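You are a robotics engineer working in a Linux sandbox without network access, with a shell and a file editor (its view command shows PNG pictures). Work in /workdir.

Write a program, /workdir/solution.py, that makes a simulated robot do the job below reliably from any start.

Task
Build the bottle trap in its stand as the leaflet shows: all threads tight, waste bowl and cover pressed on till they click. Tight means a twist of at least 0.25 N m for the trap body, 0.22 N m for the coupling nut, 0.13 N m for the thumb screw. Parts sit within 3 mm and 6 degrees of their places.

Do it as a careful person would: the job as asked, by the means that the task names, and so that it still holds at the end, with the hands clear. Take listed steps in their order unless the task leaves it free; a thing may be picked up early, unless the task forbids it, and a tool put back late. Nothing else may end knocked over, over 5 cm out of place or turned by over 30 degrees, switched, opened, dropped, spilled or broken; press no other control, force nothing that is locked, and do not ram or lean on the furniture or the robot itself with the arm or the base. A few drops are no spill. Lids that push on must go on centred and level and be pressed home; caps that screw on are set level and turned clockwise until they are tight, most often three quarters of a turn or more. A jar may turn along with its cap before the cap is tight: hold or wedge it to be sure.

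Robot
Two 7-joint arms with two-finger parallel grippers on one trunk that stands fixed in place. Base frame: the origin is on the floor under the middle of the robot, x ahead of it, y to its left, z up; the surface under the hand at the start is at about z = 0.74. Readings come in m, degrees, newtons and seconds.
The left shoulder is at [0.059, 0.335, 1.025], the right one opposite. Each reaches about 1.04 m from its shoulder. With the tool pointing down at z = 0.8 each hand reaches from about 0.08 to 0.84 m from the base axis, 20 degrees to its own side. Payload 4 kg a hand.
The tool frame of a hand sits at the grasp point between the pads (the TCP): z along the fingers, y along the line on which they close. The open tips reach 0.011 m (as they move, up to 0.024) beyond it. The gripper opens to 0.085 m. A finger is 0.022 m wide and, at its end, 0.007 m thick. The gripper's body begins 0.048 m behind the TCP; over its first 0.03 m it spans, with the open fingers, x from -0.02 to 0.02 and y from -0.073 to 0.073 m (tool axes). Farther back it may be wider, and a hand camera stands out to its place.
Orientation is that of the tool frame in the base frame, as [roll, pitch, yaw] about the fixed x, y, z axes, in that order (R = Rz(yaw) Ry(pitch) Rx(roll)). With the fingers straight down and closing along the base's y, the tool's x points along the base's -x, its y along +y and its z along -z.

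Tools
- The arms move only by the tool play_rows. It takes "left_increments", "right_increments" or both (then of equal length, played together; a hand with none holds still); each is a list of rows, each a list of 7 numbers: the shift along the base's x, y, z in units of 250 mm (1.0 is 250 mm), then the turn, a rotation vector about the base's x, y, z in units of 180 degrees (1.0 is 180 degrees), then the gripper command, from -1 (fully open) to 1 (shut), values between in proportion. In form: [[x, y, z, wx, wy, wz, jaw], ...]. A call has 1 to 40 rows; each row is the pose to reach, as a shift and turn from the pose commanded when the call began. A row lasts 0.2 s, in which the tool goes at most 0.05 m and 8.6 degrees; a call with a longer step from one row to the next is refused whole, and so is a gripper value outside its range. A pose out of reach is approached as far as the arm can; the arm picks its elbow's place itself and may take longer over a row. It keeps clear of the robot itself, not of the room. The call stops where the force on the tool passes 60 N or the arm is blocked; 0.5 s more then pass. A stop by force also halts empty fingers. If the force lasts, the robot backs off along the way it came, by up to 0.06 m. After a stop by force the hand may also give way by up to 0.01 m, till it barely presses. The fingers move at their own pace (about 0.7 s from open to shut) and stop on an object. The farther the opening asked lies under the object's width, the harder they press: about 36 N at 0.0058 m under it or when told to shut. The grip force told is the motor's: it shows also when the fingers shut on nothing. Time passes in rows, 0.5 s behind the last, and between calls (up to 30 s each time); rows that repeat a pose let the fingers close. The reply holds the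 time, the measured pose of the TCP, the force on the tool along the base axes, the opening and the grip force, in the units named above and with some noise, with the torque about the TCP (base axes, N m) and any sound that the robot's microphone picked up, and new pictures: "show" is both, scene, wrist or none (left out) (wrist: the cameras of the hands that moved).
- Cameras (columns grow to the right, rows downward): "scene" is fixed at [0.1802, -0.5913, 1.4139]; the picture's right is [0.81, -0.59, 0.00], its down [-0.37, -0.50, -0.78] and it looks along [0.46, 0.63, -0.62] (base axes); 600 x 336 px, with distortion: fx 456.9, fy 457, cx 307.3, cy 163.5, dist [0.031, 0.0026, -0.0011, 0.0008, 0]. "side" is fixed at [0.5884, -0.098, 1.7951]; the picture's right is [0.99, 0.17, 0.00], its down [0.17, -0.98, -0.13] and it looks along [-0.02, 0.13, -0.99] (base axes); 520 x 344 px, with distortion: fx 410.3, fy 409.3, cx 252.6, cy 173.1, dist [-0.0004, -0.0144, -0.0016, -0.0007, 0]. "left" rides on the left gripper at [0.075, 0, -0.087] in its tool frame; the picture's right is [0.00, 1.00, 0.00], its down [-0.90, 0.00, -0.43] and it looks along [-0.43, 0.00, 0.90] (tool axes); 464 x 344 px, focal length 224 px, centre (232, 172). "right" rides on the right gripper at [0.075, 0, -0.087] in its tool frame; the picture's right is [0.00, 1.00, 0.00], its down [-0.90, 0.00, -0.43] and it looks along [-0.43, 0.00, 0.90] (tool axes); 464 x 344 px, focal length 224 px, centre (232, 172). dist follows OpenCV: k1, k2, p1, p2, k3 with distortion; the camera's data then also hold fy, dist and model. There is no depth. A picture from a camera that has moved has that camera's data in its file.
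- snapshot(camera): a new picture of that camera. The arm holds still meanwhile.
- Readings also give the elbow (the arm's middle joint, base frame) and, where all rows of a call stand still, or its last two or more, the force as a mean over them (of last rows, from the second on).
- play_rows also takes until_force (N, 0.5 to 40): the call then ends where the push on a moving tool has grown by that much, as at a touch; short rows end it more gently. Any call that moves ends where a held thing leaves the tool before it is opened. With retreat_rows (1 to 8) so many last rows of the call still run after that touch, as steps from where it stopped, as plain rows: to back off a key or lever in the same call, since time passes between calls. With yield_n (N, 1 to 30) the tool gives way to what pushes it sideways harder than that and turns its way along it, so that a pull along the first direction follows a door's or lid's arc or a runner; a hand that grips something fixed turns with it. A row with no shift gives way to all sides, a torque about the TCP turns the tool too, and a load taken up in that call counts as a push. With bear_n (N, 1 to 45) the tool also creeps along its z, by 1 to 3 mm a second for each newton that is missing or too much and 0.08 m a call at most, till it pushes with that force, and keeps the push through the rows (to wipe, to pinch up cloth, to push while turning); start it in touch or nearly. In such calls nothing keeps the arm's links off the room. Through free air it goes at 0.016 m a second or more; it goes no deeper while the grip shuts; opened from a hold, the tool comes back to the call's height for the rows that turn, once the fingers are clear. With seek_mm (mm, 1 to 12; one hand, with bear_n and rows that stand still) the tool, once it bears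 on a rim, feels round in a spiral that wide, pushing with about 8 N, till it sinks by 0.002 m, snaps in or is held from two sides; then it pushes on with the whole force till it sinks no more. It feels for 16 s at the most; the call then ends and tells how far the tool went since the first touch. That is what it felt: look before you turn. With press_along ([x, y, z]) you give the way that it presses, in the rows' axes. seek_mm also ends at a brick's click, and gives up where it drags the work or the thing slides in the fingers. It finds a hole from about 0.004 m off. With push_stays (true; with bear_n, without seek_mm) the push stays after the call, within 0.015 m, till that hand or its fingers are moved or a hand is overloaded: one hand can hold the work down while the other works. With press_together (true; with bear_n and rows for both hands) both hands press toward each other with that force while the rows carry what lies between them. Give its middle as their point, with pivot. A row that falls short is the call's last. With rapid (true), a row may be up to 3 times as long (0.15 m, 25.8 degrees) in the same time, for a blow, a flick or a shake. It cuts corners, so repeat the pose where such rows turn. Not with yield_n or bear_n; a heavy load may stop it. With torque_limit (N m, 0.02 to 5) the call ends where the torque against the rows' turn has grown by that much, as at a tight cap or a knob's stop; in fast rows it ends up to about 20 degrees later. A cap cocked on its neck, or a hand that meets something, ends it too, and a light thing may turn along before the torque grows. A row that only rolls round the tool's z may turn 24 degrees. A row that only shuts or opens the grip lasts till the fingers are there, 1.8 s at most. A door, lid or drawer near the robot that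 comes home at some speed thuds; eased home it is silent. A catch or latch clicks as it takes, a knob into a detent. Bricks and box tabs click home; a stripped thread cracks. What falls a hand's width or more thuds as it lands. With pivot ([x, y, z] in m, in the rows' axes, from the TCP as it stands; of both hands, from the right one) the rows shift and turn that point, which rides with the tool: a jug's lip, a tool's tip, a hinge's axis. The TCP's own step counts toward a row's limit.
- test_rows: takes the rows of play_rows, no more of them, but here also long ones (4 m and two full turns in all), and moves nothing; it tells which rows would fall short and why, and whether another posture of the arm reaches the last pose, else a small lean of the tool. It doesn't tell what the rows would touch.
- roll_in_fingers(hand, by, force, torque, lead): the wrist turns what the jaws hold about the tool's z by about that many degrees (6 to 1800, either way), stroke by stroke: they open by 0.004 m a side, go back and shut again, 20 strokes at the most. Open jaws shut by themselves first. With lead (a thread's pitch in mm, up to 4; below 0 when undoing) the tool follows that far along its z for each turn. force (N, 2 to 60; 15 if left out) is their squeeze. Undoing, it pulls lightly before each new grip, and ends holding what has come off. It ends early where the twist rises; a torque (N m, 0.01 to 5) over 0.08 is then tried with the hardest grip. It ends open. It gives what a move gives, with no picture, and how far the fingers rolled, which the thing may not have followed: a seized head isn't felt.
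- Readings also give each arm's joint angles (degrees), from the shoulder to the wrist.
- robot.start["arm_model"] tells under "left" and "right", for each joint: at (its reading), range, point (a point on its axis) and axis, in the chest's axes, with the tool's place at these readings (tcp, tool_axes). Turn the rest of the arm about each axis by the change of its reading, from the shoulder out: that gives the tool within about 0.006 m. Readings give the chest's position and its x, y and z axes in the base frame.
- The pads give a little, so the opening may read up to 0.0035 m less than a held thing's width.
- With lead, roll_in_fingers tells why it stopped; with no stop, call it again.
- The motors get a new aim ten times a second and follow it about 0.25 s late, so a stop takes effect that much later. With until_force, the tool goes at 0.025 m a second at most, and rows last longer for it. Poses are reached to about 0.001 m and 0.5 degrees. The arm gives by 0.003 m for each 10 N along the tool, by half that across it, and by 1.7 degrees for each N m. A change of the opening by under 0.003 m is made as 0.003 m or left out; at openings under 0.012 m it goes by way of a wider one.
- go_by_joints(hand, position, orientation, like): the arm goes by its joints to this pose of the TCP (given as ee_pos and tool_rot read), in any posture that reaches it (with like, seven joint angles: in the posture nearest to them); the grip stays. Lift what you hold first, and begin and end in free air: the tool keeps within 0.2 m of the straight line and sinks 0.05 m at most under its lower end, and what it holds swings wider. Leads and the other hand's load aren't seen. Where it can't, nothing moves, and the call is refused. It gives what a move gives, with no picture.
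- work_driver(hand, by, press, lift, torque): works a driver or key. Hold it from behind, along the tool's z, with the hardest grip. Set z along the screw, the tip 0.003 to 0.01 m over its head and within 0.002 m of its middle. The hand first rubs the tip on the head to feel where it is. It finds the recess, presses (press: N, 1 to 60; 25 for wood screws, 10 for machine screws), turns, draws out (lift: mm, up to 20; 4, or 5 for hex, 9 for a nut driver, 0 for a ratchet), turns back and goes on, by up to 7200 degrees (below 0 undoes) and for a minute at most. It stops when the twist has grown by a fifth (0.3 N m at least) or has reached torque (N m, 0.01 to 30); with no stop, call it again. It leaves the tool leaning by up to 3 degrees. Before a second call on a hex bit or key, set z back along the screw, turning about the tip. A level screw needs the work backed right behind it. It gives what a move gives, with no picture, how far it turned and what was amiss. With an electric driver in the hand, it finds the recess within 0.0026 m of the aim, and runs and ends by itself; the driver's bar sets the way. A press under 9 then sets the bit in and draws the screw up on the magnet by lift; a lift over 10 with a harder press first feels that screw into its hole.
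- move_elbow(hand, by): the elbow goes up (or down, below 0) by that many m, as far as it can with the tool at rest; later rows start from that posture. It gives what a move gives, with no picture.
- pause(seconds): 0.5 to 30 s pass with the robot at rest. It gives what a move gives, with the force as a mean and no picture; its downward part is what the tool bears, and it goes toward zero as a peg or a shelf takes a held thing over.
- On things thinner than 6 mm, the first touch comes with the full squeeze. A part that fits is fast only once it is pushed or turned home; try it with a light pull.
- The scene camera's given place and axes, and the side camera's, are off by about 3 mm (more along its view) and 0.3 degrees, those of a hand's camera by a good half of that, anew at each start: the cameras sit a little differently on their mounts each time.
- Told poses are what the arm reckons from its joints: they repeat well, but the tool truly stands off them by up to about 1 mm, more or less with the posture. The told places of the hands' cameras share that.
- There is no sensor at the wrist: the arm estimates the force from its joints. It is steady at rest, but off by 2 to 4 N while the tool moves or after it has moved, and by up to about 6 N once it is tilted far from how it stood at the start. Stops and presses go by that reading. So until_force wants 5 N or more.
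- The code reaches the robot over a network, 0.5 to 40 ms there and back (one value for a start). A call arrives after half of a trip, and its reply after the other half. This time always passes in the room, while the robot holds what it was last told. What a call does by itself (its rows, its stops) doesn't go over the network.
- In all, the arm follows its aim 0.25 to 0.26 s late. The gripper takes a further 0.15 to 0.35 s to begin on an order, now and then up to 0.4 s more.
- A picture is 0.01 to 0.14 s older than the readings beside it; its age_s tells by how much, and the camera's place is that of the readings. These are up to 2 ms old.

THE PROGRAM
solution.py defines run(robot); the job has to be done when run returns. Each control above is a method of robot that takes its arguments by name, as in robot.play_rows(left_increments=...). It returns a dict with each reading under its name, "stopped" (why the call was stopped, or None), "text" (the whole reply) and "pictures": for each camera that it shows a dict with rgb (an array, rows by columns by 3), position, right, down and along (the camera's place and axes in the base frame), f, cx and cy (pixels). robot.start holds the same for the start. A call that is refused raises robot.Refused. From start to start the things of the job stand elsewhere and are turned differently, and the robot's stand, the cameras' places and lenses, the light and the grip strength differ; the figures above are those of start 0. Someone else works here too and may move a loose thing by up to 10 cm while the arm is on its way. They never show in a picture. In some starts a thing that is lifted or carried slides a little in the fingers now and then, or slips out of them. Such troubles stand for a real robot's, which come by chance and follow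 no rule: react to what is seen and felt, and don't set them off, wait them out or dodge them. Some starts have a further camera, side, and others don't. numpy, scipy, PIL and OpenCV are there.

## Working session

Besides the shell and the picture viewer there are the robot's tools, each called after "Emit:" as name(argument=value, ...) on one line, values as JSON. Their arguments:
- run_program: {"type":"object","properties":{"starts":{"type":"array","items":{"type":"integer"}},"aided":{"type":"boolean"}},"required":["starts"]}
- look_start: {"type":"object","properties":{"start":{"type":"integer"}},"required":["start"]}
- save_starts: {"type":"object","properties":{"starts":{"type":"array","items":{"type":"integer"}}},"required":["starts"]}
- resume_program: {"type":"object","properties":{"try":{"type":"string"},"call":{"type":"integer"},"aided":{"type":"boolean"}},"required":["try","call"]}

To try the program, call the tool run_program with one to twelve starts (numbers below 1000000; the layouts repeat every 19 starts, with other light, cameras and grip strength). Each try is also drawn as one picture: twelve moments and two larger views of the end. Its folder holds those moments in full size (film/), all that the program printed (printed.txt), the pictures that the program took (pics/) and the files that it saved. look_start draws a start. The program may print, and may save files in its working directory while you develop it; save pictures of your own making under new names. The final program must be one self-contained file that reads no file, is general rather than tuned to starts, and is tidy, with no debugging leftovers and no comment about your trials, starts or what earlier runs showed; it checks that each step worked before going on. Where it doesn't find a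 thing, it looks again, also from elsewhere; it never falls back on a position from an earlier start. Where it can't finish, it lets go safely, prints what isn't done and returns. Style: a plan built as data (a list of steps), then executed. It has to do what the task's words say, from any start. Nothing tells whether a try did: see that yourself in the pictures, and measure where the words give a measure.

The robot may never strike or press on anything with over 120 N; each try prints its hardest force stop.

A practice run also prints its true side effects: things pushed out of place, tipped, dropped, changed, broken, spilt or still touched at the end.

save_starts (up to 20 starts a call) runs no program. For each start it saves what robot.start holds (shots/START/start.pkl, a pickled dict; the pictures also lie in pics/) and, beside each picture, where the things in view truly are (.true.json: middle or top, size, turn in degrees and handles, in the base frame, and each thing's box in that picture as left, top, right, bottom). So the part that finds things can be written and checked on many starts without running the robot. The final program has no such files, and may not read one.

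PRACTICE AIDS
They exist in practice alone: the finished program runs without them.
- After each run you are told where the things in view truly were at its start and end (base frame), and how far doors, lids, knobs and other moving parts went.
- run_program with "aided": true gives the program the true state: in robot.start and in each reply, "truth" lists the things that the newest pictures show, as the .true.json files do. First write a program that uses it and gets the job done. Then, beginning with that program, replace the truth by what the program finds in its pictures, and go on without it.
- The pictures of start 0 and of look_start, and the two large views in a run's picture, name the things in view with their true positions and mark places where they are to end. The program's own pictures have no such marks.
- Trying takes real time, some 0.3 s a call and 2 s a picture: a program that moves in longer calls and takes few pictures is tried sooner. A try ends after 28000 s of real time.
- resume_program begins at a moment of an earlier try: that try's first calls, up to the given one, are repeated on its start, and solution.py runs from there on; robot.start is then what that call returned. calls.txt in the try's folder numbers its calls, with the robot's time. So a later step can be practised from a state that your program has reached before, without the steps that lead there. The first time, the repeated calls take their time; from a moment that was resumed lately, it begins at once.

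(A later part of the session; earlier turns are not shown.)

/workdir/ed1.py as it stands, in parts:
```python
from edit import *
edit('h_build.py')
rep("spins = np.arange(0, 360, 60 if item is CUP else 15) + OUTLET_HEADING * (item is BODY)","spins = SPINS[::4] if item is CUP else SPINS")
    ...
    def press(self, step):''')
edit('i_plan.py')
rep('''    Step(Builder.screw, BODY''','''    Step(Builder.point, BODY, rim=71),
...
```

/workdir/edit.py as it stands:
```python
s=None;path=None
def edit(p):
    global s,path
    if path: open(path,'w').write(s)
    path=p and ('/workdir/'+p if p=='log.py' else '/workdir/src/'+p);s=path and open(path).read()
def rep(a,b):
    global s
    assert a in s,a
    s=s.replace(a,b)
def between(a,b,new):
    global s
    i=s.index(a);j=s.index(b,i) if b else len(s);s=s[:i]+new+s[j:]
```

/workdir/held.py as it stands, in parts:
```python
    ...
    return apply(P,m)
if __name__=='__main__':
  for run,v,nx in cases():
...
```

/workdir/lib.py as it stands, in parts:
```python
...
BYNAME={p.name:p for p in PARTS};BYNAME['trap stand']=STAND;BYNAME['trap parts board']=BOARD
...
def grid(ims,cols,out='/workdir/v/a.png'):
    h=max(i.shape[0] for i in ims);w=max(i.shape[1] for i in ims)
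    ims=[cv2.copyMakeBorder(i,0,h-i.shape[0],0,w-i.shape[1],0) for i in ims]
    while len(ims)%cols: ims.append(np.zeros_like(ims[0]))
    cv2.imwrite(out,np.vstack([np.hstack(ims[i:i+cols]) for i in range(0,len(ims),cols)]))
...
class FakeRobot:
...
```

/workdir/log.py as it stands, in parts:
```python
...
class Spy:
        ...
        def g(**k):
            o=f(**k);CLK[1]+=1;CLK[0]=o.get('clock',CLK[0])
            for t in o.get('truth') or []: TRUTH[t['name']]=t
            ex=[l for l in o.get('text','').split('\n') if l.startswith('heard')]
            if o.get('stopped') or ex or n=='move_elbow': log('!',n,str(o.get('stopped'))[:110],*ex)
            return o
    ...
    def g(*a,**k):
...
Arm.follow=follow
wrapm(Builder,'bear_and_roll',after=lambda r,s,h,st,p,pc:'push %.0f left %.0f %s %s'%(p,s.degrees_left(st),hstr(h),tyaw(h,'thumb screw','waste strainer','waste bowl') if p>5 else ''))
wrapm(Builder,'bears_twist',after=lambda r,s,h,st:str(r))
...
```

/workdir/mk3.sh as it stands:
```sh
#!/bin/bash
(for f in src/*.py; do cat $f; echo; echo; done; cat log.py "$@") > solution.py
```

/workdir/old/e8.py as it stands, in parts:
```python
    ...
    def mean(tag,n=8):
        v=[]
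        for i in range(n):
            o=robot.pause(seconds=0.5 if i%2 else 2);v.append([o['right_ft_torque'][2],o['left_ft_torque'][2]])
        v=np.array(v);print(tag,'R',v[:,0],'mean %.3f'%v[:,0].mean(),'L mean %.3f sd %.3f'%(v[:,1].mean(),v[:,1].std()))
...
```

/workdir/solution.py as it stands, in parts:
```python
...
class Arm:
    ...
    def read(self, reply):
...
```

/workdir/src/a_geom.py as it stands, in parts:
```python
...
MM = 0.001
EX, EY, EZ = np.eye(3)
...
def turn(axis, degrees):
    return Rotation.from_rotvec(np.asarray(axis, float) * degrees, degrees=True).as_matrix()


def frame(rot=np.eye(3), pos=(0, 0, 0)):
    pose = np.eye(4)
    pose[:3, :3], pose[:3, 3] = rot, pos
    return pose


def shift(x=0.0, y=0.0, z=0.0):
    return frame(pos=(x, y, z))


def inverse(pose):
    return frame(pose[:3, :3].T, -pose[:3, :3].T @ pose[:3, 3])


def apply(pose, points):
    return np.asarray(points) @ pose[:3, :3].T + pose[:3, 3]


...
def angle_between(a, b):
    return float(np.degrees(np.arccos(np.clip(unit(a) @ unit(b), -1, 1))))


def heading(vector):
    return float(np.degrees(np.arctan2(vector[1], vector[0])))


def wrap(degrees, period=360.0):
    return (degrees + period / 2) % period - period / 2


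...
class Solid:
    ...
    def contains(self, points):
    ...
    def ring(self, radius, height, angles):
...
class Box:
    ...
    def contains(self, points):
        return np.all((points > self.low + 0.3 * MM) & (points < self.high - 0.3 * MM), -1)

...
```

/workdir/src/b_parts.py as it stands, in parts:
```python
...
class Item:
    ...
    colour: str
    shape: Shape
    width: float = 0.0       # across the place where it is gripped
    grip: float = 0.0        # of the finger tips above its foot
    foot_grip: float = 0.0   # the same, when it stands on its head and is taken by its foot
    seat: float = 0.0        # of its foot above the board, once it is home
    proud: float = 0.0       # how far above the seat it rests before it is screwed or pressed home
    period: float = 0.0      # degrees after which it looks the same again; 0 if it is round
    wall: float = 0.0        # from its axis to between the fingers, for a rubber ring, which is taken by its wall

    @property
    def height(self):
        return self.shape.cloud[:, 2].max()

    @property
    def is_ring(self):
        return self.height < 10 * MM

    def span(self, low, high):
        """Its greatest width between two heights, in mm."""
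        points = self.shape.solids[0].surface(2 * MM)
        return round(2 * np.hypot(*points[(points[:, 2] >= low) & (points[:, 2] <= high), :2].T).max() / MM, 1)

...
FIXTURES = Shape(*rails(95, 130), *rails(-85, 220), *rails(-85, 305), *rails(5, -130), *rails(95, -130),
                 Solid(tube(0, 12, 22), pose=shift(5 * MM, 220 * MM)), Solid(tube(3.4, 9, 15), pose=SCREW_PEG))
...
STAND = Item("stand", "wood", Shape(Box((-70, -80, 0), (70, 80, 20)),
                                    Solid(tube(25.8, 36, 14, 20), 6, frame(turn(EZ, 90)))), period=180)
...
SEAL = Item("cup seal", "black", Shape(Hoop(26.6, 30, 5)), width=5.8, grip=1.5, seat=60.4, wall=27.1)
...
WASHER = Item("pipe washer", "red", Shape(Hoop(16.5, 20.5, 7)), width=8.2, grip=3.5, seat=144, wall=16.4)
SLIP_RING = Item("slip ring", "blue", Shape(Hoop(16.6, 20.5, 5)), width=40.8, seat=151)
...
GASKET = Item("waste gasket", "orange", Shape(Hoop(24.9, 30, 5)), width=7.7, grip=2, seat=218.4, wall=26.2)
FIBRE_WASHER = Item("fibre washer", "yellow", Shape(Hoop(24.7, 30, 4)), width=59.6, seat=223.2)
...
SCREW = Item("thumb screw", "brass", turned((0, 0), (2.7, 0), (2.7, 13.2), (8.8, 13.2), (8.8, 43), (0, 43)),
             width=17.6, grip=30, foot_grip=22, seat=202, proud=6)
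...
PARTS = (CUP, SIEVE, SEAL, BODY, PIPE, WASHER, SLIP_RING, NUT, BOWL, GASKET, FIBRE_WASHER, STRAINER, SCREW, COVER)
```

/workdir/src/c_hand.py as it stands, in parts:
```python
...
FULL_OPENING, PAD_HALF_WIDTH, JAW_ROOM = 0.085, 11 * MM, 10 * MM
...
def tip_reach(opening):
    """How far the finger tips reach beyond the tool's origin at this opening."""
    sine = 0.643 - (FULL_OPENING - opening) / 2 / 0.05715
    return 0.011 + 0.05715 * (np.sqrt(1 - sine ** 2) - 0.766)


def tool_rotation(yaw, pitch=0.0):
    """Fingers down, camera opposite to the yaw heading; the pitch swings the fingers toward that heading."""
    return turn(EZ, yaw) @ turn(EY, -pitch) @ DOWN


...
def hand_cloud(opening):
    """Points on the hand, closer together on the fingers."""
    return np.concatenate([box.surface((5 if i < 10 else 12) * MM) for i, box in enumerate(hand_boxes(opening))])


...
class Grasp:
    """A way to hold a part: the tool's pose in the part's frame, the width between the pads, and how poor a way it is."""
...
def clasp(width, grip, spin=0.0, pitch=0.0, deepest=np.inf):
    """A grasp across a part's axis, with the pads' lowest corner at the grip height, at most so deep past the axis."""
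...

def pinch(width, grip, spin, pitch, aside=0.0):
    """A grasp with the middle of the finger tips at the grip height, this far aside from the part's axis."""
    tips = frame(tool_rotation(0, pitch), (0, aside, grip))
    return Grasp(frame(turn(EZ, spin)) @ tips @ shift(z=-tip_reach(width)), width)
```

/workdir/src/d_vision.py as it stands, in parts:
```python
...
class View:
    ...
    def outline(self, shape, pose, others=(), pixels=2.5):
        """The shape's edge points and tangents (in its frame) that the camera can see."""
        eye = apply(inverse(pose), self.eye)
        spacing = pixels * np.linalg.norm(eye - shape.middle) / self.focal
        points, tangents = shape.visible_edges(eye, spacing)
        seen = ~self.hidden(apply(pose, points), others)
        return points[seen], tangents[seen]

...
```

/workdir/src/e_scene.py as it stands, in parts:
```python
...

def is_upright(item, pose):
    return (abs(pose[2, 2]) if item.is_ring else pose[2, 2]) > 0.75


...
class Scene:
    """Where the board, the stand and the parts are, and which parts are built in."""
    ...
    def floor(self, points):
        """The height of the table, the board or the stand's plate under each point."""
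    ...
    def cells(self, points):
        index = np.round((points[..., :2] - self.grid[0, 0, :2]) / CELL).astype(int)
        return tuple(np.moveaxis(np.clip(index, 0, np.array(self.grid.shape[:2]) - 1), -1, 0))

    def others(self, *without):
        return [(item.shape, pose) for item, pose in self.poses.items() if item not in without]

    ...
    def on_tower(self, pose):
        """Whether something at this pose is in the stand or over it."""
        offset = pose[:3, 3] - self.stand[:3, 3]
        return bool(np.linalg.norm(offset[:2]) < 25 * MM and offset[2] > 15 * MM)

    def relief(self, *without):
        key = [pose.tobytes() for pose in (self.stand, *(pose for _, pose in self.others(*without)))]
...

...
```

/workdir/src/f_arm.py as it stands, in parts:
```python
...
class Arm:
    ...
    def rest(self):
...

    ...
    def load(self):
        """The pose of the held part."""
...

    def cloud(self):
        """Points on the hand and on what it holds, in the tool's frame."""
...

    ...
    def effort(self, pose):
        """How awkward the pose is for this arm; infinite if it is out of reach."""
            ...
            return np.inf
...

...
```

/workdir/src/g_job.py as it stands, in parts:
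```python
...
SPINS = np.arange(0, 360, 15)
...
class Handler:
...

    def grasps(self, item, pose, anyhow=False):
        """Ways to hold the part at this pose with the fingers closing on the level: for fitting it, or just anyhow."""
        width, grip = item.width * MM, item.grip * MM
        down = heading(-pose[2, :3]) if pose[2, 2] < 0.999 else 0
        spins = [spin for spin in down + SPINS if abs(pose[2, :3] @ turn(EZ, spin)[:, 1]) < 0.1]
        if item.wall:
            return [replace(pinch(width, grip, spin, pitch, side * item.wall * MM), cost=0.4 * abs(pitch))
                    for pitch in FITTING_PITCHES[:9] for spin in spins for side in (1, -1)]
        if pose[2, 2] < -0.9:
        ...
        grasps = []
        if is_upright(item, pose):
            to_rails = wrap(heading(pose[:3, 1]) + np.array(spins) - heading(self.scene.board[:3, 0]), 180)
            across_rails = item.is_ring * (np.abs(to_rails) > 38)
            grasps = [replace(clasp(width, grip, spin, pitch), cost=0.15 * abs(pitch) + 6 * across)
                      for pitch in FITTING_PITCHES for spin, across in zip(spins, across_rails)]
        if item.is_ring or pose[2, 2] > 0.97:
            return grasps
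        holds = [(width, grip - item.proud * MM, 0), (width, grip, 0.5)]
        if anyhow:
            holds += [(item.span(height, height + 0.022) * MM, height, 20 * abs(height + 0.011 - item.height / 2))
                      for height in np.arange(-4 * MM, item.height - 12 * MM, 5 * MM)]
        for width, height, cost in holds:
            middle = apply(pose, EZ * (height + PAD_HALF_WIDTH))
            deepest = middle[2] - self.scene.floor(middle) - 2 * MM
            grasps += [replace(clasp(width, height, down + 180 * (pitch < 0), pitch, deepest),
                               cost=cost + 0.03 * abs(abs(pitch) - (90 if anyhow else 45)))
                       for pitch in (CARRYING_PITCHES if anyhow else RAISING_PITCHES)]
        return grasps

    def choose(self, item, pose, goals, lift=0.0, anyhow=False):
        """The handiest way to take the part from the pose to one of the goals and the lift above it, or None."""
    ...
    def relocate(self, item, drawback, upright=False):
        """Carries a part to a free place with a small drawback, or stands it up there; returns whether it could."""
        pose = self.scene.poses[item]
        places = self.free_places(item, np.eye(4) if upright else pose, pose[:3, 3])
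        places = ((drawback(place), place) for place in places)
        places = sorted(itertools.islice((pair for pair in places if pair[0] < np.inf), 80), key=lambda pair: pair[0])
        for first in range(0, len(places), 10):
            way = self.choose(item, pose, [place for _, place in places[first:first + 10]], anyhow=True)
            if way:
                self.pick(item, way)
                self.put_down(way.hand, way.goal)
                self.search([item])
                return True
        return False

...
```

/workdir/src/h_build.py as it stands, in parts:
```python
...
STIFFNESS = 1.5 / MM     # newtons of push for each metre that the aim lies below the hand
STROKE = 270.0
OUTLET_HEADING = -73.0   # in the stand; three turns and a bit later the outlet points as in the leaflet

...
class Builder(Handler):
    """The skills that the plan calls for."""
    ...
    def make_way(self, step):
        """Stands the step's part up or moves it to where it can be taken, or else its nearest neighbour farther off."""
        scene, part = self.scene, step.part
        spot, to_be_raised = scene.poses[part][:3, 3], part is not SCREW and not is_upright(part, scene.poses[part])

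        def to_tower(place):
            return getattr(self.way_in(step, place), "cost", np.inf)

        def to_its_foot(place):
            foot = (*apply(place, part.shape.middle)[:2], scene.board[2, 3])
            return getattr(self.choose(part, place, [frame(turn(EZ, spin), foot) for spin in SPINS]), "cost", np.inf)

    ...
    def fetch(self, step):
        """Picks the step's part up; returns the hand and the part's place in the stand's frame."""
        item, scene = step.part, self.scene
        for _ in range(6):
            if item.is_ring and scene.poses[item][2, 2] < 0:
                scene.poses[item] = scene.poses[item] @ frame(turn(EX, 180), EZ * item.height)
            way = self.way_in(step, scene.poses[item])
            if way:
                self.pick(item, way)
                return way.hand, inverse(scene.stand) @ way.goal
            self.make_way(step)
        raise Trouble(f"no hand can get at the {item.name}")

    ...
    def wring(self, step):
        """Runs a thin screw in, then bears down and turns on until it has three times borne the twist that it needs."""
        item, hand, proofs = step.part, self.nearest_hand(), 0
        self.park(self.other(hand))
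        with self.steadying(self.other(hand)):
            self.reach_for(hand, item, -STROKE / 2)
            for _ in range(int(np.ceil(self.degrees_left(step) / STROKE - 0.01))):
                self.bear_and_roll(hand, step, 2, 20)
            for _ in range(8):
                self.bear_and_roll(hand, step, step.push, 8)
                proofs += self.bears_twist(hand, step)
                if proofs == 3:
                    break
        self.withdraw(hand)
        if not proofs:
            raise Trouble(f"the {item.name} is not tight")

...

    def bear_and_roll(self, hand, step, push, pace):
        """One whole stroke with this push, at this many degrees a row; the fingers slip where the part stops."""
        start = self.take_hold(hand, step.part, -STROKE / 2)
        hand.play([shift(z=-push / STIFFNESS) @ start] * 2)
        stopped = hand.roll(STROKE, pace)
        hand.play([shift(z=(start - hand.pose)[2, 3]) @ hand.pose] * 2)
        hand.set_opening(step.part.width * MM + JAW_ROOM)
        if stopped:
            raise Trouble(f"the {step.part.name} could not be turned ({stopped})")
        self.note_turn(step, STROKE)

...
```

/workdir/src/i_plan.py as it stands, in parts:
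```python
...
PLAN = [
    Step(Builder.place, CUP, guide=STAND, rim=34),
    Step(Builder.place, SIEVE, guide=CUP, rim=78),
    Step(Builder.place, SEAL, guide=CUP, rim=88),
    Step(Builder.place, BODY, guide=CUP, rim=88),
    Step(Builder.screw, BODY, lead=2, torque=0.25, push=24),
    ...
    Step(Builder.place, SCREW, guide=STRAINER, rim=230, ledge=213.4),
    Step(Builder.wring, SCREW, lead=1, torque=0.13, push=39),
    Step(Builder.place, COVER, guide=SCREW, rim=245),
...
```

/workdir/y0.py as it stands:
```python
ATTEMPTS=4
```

```bash
cd /workdir; cat > e1.py <<'EOF'
from edit import *
edit('h_build.py')
rep("self.bear_and_roll(hand, step, 2, 20)","self.bear_and_roll(hand, step, 1.5 * MM, 20)")
rep("self.bear_and_roll(hand, step, step.push, 8)","self.bear_and_roll(hand, step, WEDGING, 8)")
rep('''    def bear_and_roll(self, hand, step, push, pace):
        """One whole stroke with this push, at this many degrees a row; the fingers slip where the part stops."""''','''    def bear_and_roll(self, hand, step, depth, pace):
        """One whole stroke, aimed this much lower, at this many degrees a row; the fingers slip where the part stops."""''')
rep("shift(z=-push / STIFFNESS) @ start","shift(z=-depth) @ start")
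rep("STROKE = 270.0\n","WEDGING = 26 * MM        # an aim this much lower bears down with some 23 N and firms the grip on the thumb screw\nSTROKE = 270.0\n")
rep('''            if item.is_ring and scene.poses[item][2, 2] < 0:
                scene.poses[item] = scene.poses[item] @ frame(turn(EX, 180), EZ * item.height)
''','')
edit('i_plan.py')
rep(", torque=0.13, push=39)",", torque=0.13)")
edit('log.py')
rep("'push %.0f left %.0f %s %s'%(p,","'push %.0f left %.0f %s %s'%(p*1000,")
rep("if p>5 else","if p>0.005 else")
edit(None)
EOF
python e1.py; cat lib.py | head -70; ls runs | tail -20
```

```text
import glob as _g
for _f in sorted(_g.glob('/workdir/src/*.py')): exec(compile(open(_f).read(),_f,'exec'))
import json,pickle,time
np.set_printoptions(suppress=True,precision=3,linewidth=220)
BYNAME={p.name:p for p in PARTS};BYNAME['trap stand']=STAND;BYNAME['trap parts board']=BOARD
def truth_of(s):
    d={}
    for f in _g.glob(f'/workdir/shots/{s%19}/pics/*.true.json'):
        for t in json.load(open(f))['things']: d[t['name']]=t
    return d
def true_pose(t):
    it=BYNAME[t['name']];c=np.array(t['centre'])
    if it is BOARD: return frame(turn(EZ,t['yaw']+90),[c[0],c[1],t['foot_top_z'][0]+0.016])
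    if it is STAND: return frame(turn(EZ,t['yaw']+90),[c[0],c[1],t['foot_top_z'][0]])
    if t['tilt']>20: return None
    R=turn(EZ,t['yaw']+(90 if it is CUP else 0))
    if it is BODY: c=c-R[:,0]*0.02
    return frame(R,[c[0],c[1],t['foot_top_z'][0]])
def load005(s):
    D=pickle.load(open(f'/workdir/runs/005_start{s}/views.pkl','rb'))
    return D['truth'],[(v['side'],v['tag'],View(v['pic'],frame(v['R'],v['p']),v['w'],np.eye(4))) for v in D['views']]
def drawon(view,items,scale=2,crop=None,mask=False):
    im=np.clip(view.raw[:,:,::-1],0,255).astype(np.uint8)
    if mask: im[~view.free]=im[~view.free]//2+np.array([60,0,0],np.uint8)
    im=cv2.resize(im,None,fx=scale,fy=scale,interpolation=cv2.INTER_CUBIC)
    for sh,P in items:
        uv=view.project(apply(P,view.outline(sh,P,pixels=5/scale)[0]))
        for q in (uv+0.5)*scale-0.5: cv2.circle(im,(int(round(q[0])),int(round(q[1]))),0 if scale<2.5 else 1,(255,0,255),-1)
    if crop is not None: im=im[int(crop[1]*scale):int(crop[3]*scale),int(crop[0]*scale):int(crop[2]*scale)]
    return im[::-1,::-1].copy()
def grid(ims,cols,out='/workdir/v/a.png'):
    h=max(i.shape[0] for i in ims);w=max(i.shape[1] for i in ims)
    ims=[cv2.copyMakeBorder(i,0,h-i.shape[0],0,w-i.shape[1],0) for i in ims]
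    while len(ims)%cols: ims.append(np.zeros_like(ims[0]))
    cv2.imwrite(out,np.vstack([np.hstack(ims[i:i+cols]) for i in range(0,len(ims),cols)]))
def six(P): return np.r_[P[:3,3]*1000,rotation_vector(P[:3,:3])]
def loadv(path):
    D=pickle.load(open(_g.glob(f'/workdir/runs/{path}/views.pkl')[0],'rb'))
    return D['truth'],[(v['side'],v['tag'],View(v['pic'],frame(v['R'],v['p']),v['w'],np.eye(4))) for v in D['views']]
def loadrun(run):
    d=(_g.glob(f'/workdir/runs/{run}/')+_g.glob(f'/workdir/runs/{run}*/'))[0];V=pickle.load(open(d+'views.pkl','rb'))
    fs=[f for f in sorted(_g.glob(d+'pics/*.png'),key=lambda f:int(f.split('/')[-1].split('_')[0])) if not f.split('/')[-1].startswith('000_') and 'scene' not in f]
    assert len(fs)==len(V),(len(fs),len(V))
    for v,f in zip(V,fs): v['file']=f
    return V
def mkview(v):
    t=v['told'];pic=dict(rgb=cv2.imread(v['file'])[:,:,::-1],right=t[:3,0],down=t[:3,1],along=t[:3,2],position=t[:3,3],f=v['f'],cx=v['c'][0]+0.5,cy=v['c'][1]+0.5)
    return View(pic,v['tool'],v['w'],v['mount'],v['tint'])
def others_of(v,*wo): return [(BYNAME[n].shape,p) for n,p in v['poses'].items() if n not in [i.name for i in wo]]
def around(view,point,half=60):
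    u=view.project(np.array(point));u=np.clip(u,half,view.size-half);return (u[0]-half,u[1]-half,u[0]+half,u[1]+half)
def rundir(s): return _g.glob(f'/workdir/runs/04[56]_start{s}/')[0]
class FakeRobot:
    def __init__(s,start): s.start=start
def load_scene(s):
    D=pickle.load(open(rundir(s)+'scene.pkl','rb'))
    b=Builder(FakeRobot(D['start']));sc=Scene(D['board'],D['stand']);sc.backdrop=D['backdrop']
    sc.poses={BYNAME[n]:p for n,p in D['poses'].items()};sc.scores={BYNAME[n]:p for n,p in D['scores'].items()};b.scene=sc
    return b
def survey_views(run):
    V=loadrun(run)[:10];views={'left':[],'right':[]}
    for v in V: views[v['side']].append(mkview({**v,'mount':np.eye(4),'tint':None}))
    return V,views
def recal(run):
    V,views=survey_views(run);board,stand=V[-1]['board'],V[-1]['stand'];board,stand=V[2]['board'],V[2]['stand'];found=[];mounts={}
    for side in views:
        mounts[side],poses=calibrate(views[side],[(BOARD.shape,board),(STAND.shape,stand)]);found.append(poses)
    board,stand=(blend(*pair,0.5) for pair in zip(*found))
    return V,views,mounts,found,Scene(board,stand)
def runof(s): return rundir(s).split('/')[-2]
053_start1
054_start1
055_start1
055_start3
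055_start4
055_start5
055_start6
055_start9
056_start1
056_start3
056_start9
057_start1
057_start3
057_start9
058_start0
058_start10
058_start11
058_start2
058_start7
058_start8
```

```bash
cd /workdir; cat > mc.py <<'EOF'
from lib import *
import sys
def load_state(run,name):
    S=pickle.load(open(f'/workdir/runs/{run}/states.pkl','rb'))
    for k,D in S.items():
        st=PLAN[D['step']]
        if st.part.name==name and st.skill is Builder.place and name in D['poses']: break
    else: return None,None
    b=Builder(FakeRobot(D['start']));nm=lambda d:{BYNAME[i]:v for i,v in d.items()}
    sc=b.scene=Scene(D['board'],D['stand']);sc.poses,sc.scores,sc.built,sc.backdrop,b.last_seen=nm(D['poses']),nm(D['scores']),[BYNAME[n] for n in D['built']],np.float64(D['backdrop']),nm(D['last'])
    return b,st
def hmap(sc,*wo):
    h=np.float32(sc.floor(sc.grid));g=h.copy()*0
    for shape,pose in [(FIXTURES,sc.board),(STAND.shape,sc.stand)]+sc.others(*wo):
        p=apply(pose,shape.cloud);np.maximum.at(g,sc.cells(p),p[:,2])
    return np.maximum(h,cv2.morphologyEx(g,cv2.MORPH_CLOSE,np.ones((3,3),np.uint8)))
def fallen(b,item,rng):
    sc=b.scene;H=hmap(sc,item);a=sc.poses[item][:2,3];t=sc.stand[:2,3]
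    for _ in range(200):
        xy=a+(t-a)*rng.random()+rng.normal(0,0.05,2)
        rests=item.rests;rest=rests[rng.integers(len(rests))] if item.is_ring or rng.random()<0.35 or len(rests)<3 else rests[1+rng.integers(len(rests)-2)]
        R0=turn(EZ,rng.uniform(0,360))@rest[:3,:3];cl=item.shape.cloud[::2]-item.shape.cloud.mean(0)
        def z(v):
            R=Rotation.from_rotvec([v[0],v[1],0],degrees=True).as_matrix()@R0;p=cl@R.T+(*xy,0)
            return (H[sc.cells(p)]-p[:,2]).max()
        v=np.zeros(2)
        for stp in (8,4,2,1):
            for _ in range(6):
                c=min([v]+[v+stp*turn(EZ,k)[:2,0] for k in range(0,360,30)],key=z)
                if c is v: break
                v=c
        R=Rotation.from_rotvec([v[0],v[1],0],degrees=True).as_matrix()@R0
        P=frame(R,np.r_[xy,z(v)]-R@item.shape.cloud.mean(0));p=apply(P,item.shape.cloud)
        if (p[:,2]-sc.floor(p)).min()<(8 if np.hypot(*v)<3 else 1.5)*MM and np.hypot(*v)<45 and sc.backdrop[sc.cells(p)].max()==0 and not sc.on_tower(P): return P,np.hypot(*v)
def simulate(b,st):
    ev=[]
    def pick(item,way): ev.append(('pick',item.name,way.hand.side,int(angle_between(way.grasp.tool[:3,2],-EZ)),round(way.grasp.width*1000)));way.hand.held=item;way.hand.in_hand=inverse(way.grasp.tool);way.hand.held_width=way.grasp.width;b.last_seen[item]=b.scene.poses.pop(item)
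    def put_down(hand,goal): b.scene.poses[hand.held]=goal;hand.held=None
    def pass_on(g,t,w,gr): t.held,g.held=g.held,None;t.in_hand=inverse(gr);t.held_width=w;ev.append('pass')
    b.pick,b.put_down,b.search,b.pass_on=pick,put_down,lambda i:None,pass_on
    try: b.fetch(st);return True,ev
    except Trouble as e: return False,ev
RUNS=['058_start0','058_start2','058_start8','058_start10','058_start11','055_start3','055_start4','055_start5','055_start6','055_start9']
if __name__=='__main__':
    names=[p.name for p in PARTS if any(a in p.name for a in sys.argv[1].split(','))] if sys.argv[1]!='all' else [p.name for p in PARTS]
    for name in names:
        out=[];t0=time.time()
        for seed in range(int(sys.argv[2])):
            rng=np.random.default_rng(seed);b,st=load_state(RUNS[seed%len(RUNS)],name)
            if not b: continue
            P,tilt=fallen(b,st.part,rng);b.scene.poses[st.part]=P;t1=time.time()
            ok,ev=simulate(b,st);out.append((ok,len(ev)))
            if not ok or len(sys.argv)>3: print('  ',name,seed,ok,'lean %.0f'%tilt,'axis %.0f'%angle_between(P[:3,2],EZ),(P[:3,3]*1000).round(),'tower %.0f'%(np.linalg.norm((P-b.scene.stand)[:2,3])*1000),'%.0fs'%(time.time()-t1),[e[1] if e!='pass' else e for e in ev],flush=True)
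        o=np.array(out);print(name,'ok %d/%d'%(o[:,0].sum(),len(o)),'picks',np.bincount(o[o[:,0]>0,1]),'%.0fs'%(time.time()-t0),flush=True)
EOF
(timeout 550 python mc.py seal,washer,slip,gasket 30 > mc1.txt 2>&1 &) ; timeout 550 python mc.py cup\ x,sieve,nut,strainer,screw,cover 12 > mc2.txt 2>&1; cat mc1.txt mc2.txt | cut -c1-170
```

```text
   cup seal 1 False lean 24 axis 24 [652. 130. 768.] tower 104 4s ['dip pipe']
   cup seal 6 False lean 23 axis 23 [ 748. -116.  752.] tower 131 9s ['fibre washer', 'waste bowl', 'waste gasket']
   cup seal 7 False lean 25 axis 25 [647.  34. 774.] tower 83 15s ['coupling nut', 'trap body', 'trap body', 'trap body', 'trap body', 'trap body']
   cup seal 11 False lean 23 axis 23 [700. 225. 751.] tower 209 5s ['dip pipe', 'trap body']
   cup seal 12 False lean 14 axis 14 [780.  35. 758.] tower 164 18s ['trap body', 'trap body']
   cup seal 17 False lean 43 axis 43 [686. -34. 795.] tower 52 58s ['fibre washer', 'waste gasket']
   cup seal 19 False lean 27 axis 27 [667.  97. 768.] tower 125 4s ['trap body']
   cup seal 20 False lean 25 axis 25 [736. 214. 758.] tower 190 4s ['trap body']
   cup seal 21 False lean 28 axis 28 [671. -10. 766.] tower 106 6s ['fibre washer', 'waste gasket']
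   cup seal 24 False lean 19 axis 19 [688. -20. 782.] tower 62 14s ['fibre washer']
   cup seal 25 False lean 29 axis 29 [681.  32. 770.] tower 94 7s ['trap body', 'dip pipe']
cup seal ok 19/30 picks [ 0 19] 148s
   pipe washer 12 False lean 40 axis 40 [646. 105. 769.] tower 209 28s ['coupling nut', 'slip ring']
   pipe washer 20 False lean 42 axis 42 [606. 277. 769.] tower 229 73s ['coupling nut', 'slip ring']
pipe washer ok 28/30 picks [ 0 28] 113s
   slip ring 10 False lean 26 axis 26 [597.  25. 784.] tower 48 18s ['waste gasket', 'waste bowl', 'fibre washer']
slip ring ok 29/30 picks [ 0 29] 26s
   waste gasket 2 False lean 10 axis 10 [ 636. -217.  761.] tower 128 57s ['fibre washer', 'thumb screw', 'waste strainer']
   waste gasket 5 False lean 39 axis 39 [565. -88. 775.] tower 81 10s ['thumb screw', 'fibre washer']
   waste gasket 12 False lean 38 axis 38 [ 712. -160.  793.] tower 64 14s ['fibre washer', 'thumb screw']
   waste gasket 18 False lean 31 axis 31 [509.   6. 771.] tower 89 6s ['fibre washer']
waste gasket ok 26/30 picks [ 0 25  1] 102s
   fibre washer 2 False lean 31 axis 31 [ 755. -159.  771.] tower 89 8s ['thumb screw']
   fibre washer 6 False lean 22 axis 22 [ 749. -236.  751.] tower 219 22s ['thumb screw', 'waste strainer']
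   fibre washer 10 False lean 28 axis 28 [726. -19. 765.] tower 111 4s []
   fibre washer 12 False lean 32 axis 32 [ 780. -160.  762.] tower 110 5s []
   fibre washer 16 False lean 35 axis 35 [690. -53. 784.] tower 54 4s []
   fibre washer 19 False lean 30 axis 30 [667. -54. 769.] tower 97 3s []
   fibre washer 20 False lean 26 axis 26 [736.  26. 758.] tower 100 4s []
   fibre washer 23 False lean 40 axis 40 [688.  64. 792.] tower 53 4s []
   fibre washer 26 False lean 27 axis 27 [512. -58. 770.] tower 124 9s ['waste cover']
   fibre washer 27 False lean 33 axis 33 [692. -40. 790.] tower 55 4s []
fibre washer ok 20/30 picks [ 0 20] 73s
hair sieve ok 12/12 picks [0 3 7 2] 359s
   coupling nut 7 False lean 7 axis 90 [606.  61. 783.] tower 113 64s []
coupling nut ok 11/12 picks [0 8 2 1] 168s
```

```bash
cd /workdir; grep -n "\.wall\|wall=" src/*.py log.py | cut -c1-170; cat mc2.txt | cut -c1-170
```

```text
src/b_parts.py:69:SEAL = Item("cup seal", "black", Shape(Hoop(26.6, 30, 5)), width=5.8, grip=1.5, seat=60.4, wall=27.1)
src/b_parts.py:76:WASHER = Item("pipe washer", "red", Shape(Hoop(16.5, 20.5, 7)), width=8.2, grip=3.5, seat=144, wall=16.4)
src/b_parts.py:84:GASKET = Item("waste gasket", "orange", Shape(Hoop(24.9, 30, 5)), width=7.7, grip=2, seat=218.4, wall=26.2)
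src/g_job.py:183:        if item.wall:
src/g_job.py:184:            return [replace(pinch(width, grip, spin, pitch, side * item.wall * MM), cost=0.4 * abs(pitch))
src/g_job.py:277:        slack = (1, 1, 0.7, 3 if item.wall else 0.3, 0.4, 0.5)
src/g_job.py:280:        for tilt in (0,) if item is SCREW else (0, 4, -4, 8, -8) if item.wall else (0, 4, -4, 9, -9, 16, -16):
src/g_job.py:281:            tilted = turned_about(pose, tips, turn(axes[:, 0 if item.wall else 1], tilt))
src/g_job.py:284:            finds.append((agreement(item, slid, [view])[0] - SLIDE_DOUBTS[best] - (0.003 if item.wall else 0.008) * abs(tilt), slid))
src/h_build.py:103:        if pose[2, 3] + radius * np.radians(angle_between(pose[:3, 2], EZ)) < seat[2, 3] + (4 if item.wall else 2.5) * MM:
src/h_build.py:121:            (self.drop_over if item.wall else self.insert)(hand, goal, step)
hair sieve ok 12/12 picks [0 3 7 2] 359s
   coupling nut 7 False lean 7 axis 90 [606.  61. 783.] tower 113 64s []
coupling nut ok 11/12 picks [0 8 2 1] 168s
```

```bash
cd /workdir; cp -r src src_bak6; cat > e1.py <<'EOF'
from edit import *
edit('b_parts.py')
rep("    wall: float = 0.0        # from its axis to between the fingers, for a rubber ring, which is taken by its wall\n","    soft: bool = False       # a rubber ring, which is fitted by its wall\n")
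rep("width=5.8, grip=1.5, seat=60.4, wall=27.1","grip=1.5, seat=60.4, soft=True")
rep("width=8.2, grip=3.5, seat=144, wall=16.4","grip=3.5, seat=144, soft=True")
rep("width=7.7, grip=2, seat=218.4, wall=26.2","grip=2, seat=218.4, soft=True")
edit('c_hand.py')
between("def pinch(",None,'''def pinch(width, grip, spin, pitch, aside=0.0, roll=0.0):
    """A grasp with the middle of the finger tips at the grip height, this far aside from the part's axis."""
    tips = frame(turn(EX, roll) @ tool_rotation(0, pitch), (0, aside, grip))
    return Grasp(frame(turn(EZ, spin)) @ tips @ shift(z=-tip_reach(width)), width)


def wall_pinch(ring, grip, spin, pitch, side, roll=0.0):
    """A grasp with one finger inside the ring; the flat pad bridges the inner curve."""
    outer, inner = ring.shape.solids[0].outline[[0, 4], 0]
    width = outer - np.sqrt(inner ** 2 - PAD_HALF_WIDTH ** 2)
    return pinch(width, grip, spin, pitch, side * (outer - width / 2), roll)
''')
edit('g_job.py')
between('''    def grasps(self, item, pose, anyhow=False):''','''        holds = [(width, grip - item.proud''','''    def ring_grasps(self, ring, pose, anyhow):
        """Ways to hold the ring at this pose: for fitting it, or just anyhow."""
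        slopes = [(spin, angle_between(pose[:3, :3] @ turn(EZ, spin)[:, 1], EZ) - 90) for spin in SPINS]
        if anyhow:
            return [replace(wall_pinch(ring, ring.height / 2 - depth * MM, spin, pitch, side, slope + lean),
                            cost=0.05 * abs(pitch) + 0.05 * abs(lean) + 0.03 * abs(slope) - 0.7 * depth)
                    for spin, slope in slopes for side in (1, -1) for depth in (1.5, 4)
                    for pitch, lean in itertools.product((0, 20, -20, 40, -40), (0, 20, -20))]
        slopes = [(spin, abs(slope)) for spin, slope in slopes if abs(slope) < 22]
        if ring.soft:
            return [replace(wall_pinch(ring, ring.grip * MM, spin, pitch, side), cost=0.4 * abs(pitch) + 0.1 * slope)
                    for pitch in FITTING_PITCHES[:9] for spin, slope in slopes for side in (1, -1)]
        to_rails = heading(pose[:3, 1]) - heading(self.scene.board[:3, 0])
        return [replace(clasp(ring.width * MM, 0, spin, pitch),
                        cost=0.15 * abs(pitch) + 0.1 * slope + 6 * (abs(wrap(to_rails + spin, 180)) > 38))
                for pitch in FITTING_PITCHES for spin, slope in slopes]

    def grasps(self, item, pose, anyhow=False):
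        """Ways to hold the part at this pose with the fingers closing on the level: for fitting it, or just anyhow."""
        if item.is_ring:
            return self.ring_grasps(item, pose, anyhow)
        width, grip = item.width * MM, item.grip * MM
        down = heading(-pose[2, :3]) if pose[2, 2] < 0.999 else 0
        spins = [spin for spin in down + SPINS if abs(pose[2, :3] @ turn(EZ, spin)[:, 1]) < 0.1]
        if pose[2, 2] < -0.9:
            width, flipped = item.span(0, item.foot_grip * MM) * MM, frame(turn(EY, 180))
            return [Grasp(flipped @ clasp(width, -item.foot_grip * MM, -spin, pitch).tool, width, 0.3 * abs(pitch))
                    for pitch in FITTING_PITCHES[:7] for spin in spins]
        grasps = [replace(clasp(width, grip, spin, pitch), cost=0.15 * abs(pitch))
                  for pitch in FITTING_PITCHES for spin in spins if is_upright(pose)]
        if pose[2, 2] > 0.97:
            return grasps
''')
rep("3 if item.wall","3 if item.soft");rep("if item.wall else","if item.soft else")
rep('''        pose = self.scene.poses[item]
        places = self.free_places''','''        pose = self.scene.poses[item]
        if not self.choose(item, pose, [pose], anyhow=True):
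            return False
        places = self.free_places''')
edit('h_build.py')
rep("item.wall","item.soft");rep("is_upright(part, scene.poses[part])","is_upright(scene.poses[part])")
rep("part is not SCREW and not is_upright","part is not SCREW and not part.is_ring and not is_upright")
edit('e_scene.py')
rep('''def is_upright(item, pose):
    return (abs(pose[2, 2]) if item.is_ring else pose[2, 2]) > 0.75''','''def is_upright(pose):
    return pose[2, 2] > 0.75''')
edit(None)
EOF
python e1.py; grep -n is_upright src/*.py log.py | cut -c1-150; python - <<'EOF'
from lib import *
for r in (SEAL,WASHER,GASKET,SLIP_RING,FIBRE_WASHER):
    g=wall_pinch(r,0.002,0,0,1);print(r.name,g.width*1000,g.tool[:3,3]*1000)
P=frame(turn(EX,25));b=Builder.__new__(Builder)
for g in b.ring_grasps(SEAL,P,True)[:1]: print((P@g.tool)[:3,:3])
EOF
(timeout 500 python mc.py seal,pipe\ washer 30 > mc1.txt 2>&1 &) ; timeout 500 python mc.py slip,gasket,fibre 30 > mc2.txt 2>&1; sleep 20; cat mc1.txt mc2.txt | cut -c1-170
```

```text
src/e_scene.py:85:def is_upright(pose):
src/g_job.py:207:                  for pitch in FITTING_PITCHES for spin in spins if is_upright(pose)]
src/h_build.py:139:        spot, to_be_raised = scene.poses[part][:3, 3], part is not SCREW and not part.is_ring and not is_upright(scene.poses[part])
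cup seal 5.780999194847033 [ 0.    27.11  26.301]
pipe washer 8.201626123751156 [ 0.    16.399 26.349]
waste gasket 7.66146826669219 [ 0.    26.169 26.341]
slip ring 8.067783785663957 [ 0.    16.466 26.347]
fibre washer 7.884620735786597 [ 0.    26.058 26.344]
[[-1.  0.  0.]
 [ 0.  1. -0.]
 [ 0.  0. -1.]]
   cup seal 12 False lean 14 axis 14 [780.  35. 758.] tower 164 2s ['trap body', 'trap body']
cup seal ok 29/30 picks [ 0 21  8] 93s
pipe washer ok 30/30 picks [ 0 28  2] 47s
   slip ring 10 False lean 26 axis 26 [597.  25. 784.] tower 48 6s ['waste gasket', 'waste bowl', 'fibre washer']
slip ring ok 29/30 picks [ 0 29] 15s
waste gasket ok 30/30 picks [ 0 29  1] 24s
   fibre washer 20 False lean 26 axis 26 [736.  26. 758.] tower 100 0s []
fibre washer ok 29/30 picks [ 0 22  7] 81s
```

```bash
cd /workdir; cat > mcd.py <<'EOF'
from mc import *
name,seed=sys.argv[1],int(sys.argv[2])
rng=np.random.default_rng(seed);b,st=load_state(RUNS[seed%len(RUNS)],name);item=st.part
P,tilt=fallen(b,item,rng);sc=b.scene;sc.poses[item]=P
rel=sc.relief(item);G=b.grasps(item,P,True)
eff=np.array([[h.effort(P@g.tool) for h in b.hands] for g in G]).min(1)
room=np.array([rel.room(apply(P@g.tool,hand_cloud(g.opening))) for g in G])
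selfc=np.array([item.shape.contains(apply(g.tool,hand_cloud(g.width+JAW_ROOM/2))).any() for g in G])
print(len(G),'reach',np.isfinite(eff).sum(),'room',(room>0).sum(),'free of self',(~selfc).sum(),'all',(np.isfinite(eff)&(room>0)&~selfc).sum(),'reach&room',(np.isfinite(eff)&(room>0)).sum())
H=np.maximum(hmap(sc,item),sc.backdrop);im=cv2.applyColorMap(np.uint8(np.clip((H-0.73)/0.1,0,1)**0.6*255),cv2.COLORMAP_VIRIDIS)
im[sc.cells(apply(P,item.shape.cloud))]=(0,0,255)
c=np.array(sc.cells(P[:3,3]));im=im[max(c[0]-70,0):c[0]+70,max(c[1]-70,0):c[1]+70][::-1,::-1]
cv2.imwrite(f'v/m{sys.argv[3]}.png',cv2.resize(im,None,fx=2.5,fy=2.5,interpolation=cv2.INTER_NEAREST))
EOF
python mcd.py "cup seal" 12 0; python mcd.py "slip ring" 10 1; python mcd.py "fibre washer" 20 2; python mcd.py "coupling nut" 7 3; python -c "
from lib import *
grid([cv2.imread(f'v/m{i}.png') for i in range(4)],4)"
```

```text
1440 reach 434 room 8 free of self 952 all 0 reach&room 0
1440 reach 1196 room 1 free of self 682 all 0 reach&room 0
1440 reach 520 room 0 free of self 922 all 0 reach&room 0
84 reach 74 room 0 free of self 84 all 0 reach&room 0
```

View /workdir/v/a.png

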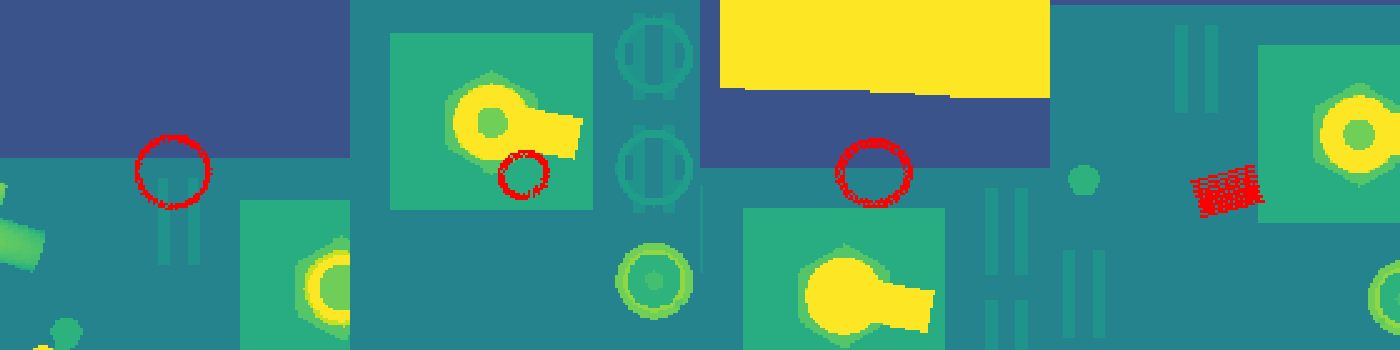

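```bash
cd /workdir; cat > e1.py <<'EOF'
from edit import *
edit('g_job.py')
rep("np.arange(-4 * MM, item.height - 12 * MM, 5 * MM)","np.arange(-10 * MM, item.height - 9 * MM, 4.5 * MM)")
edit(None)
EOF
python e1.py; ./mk3.sh y0.py; python -c "import ast;ast.parse(open('solution.py').read())"; (nohup nice python mc.py trap\ cup,body,pipe\ x,dip,nut,bowl,strainer,screw,cover 14 > mc1.txt 2>&1 &)
```

```text
(no output)
```

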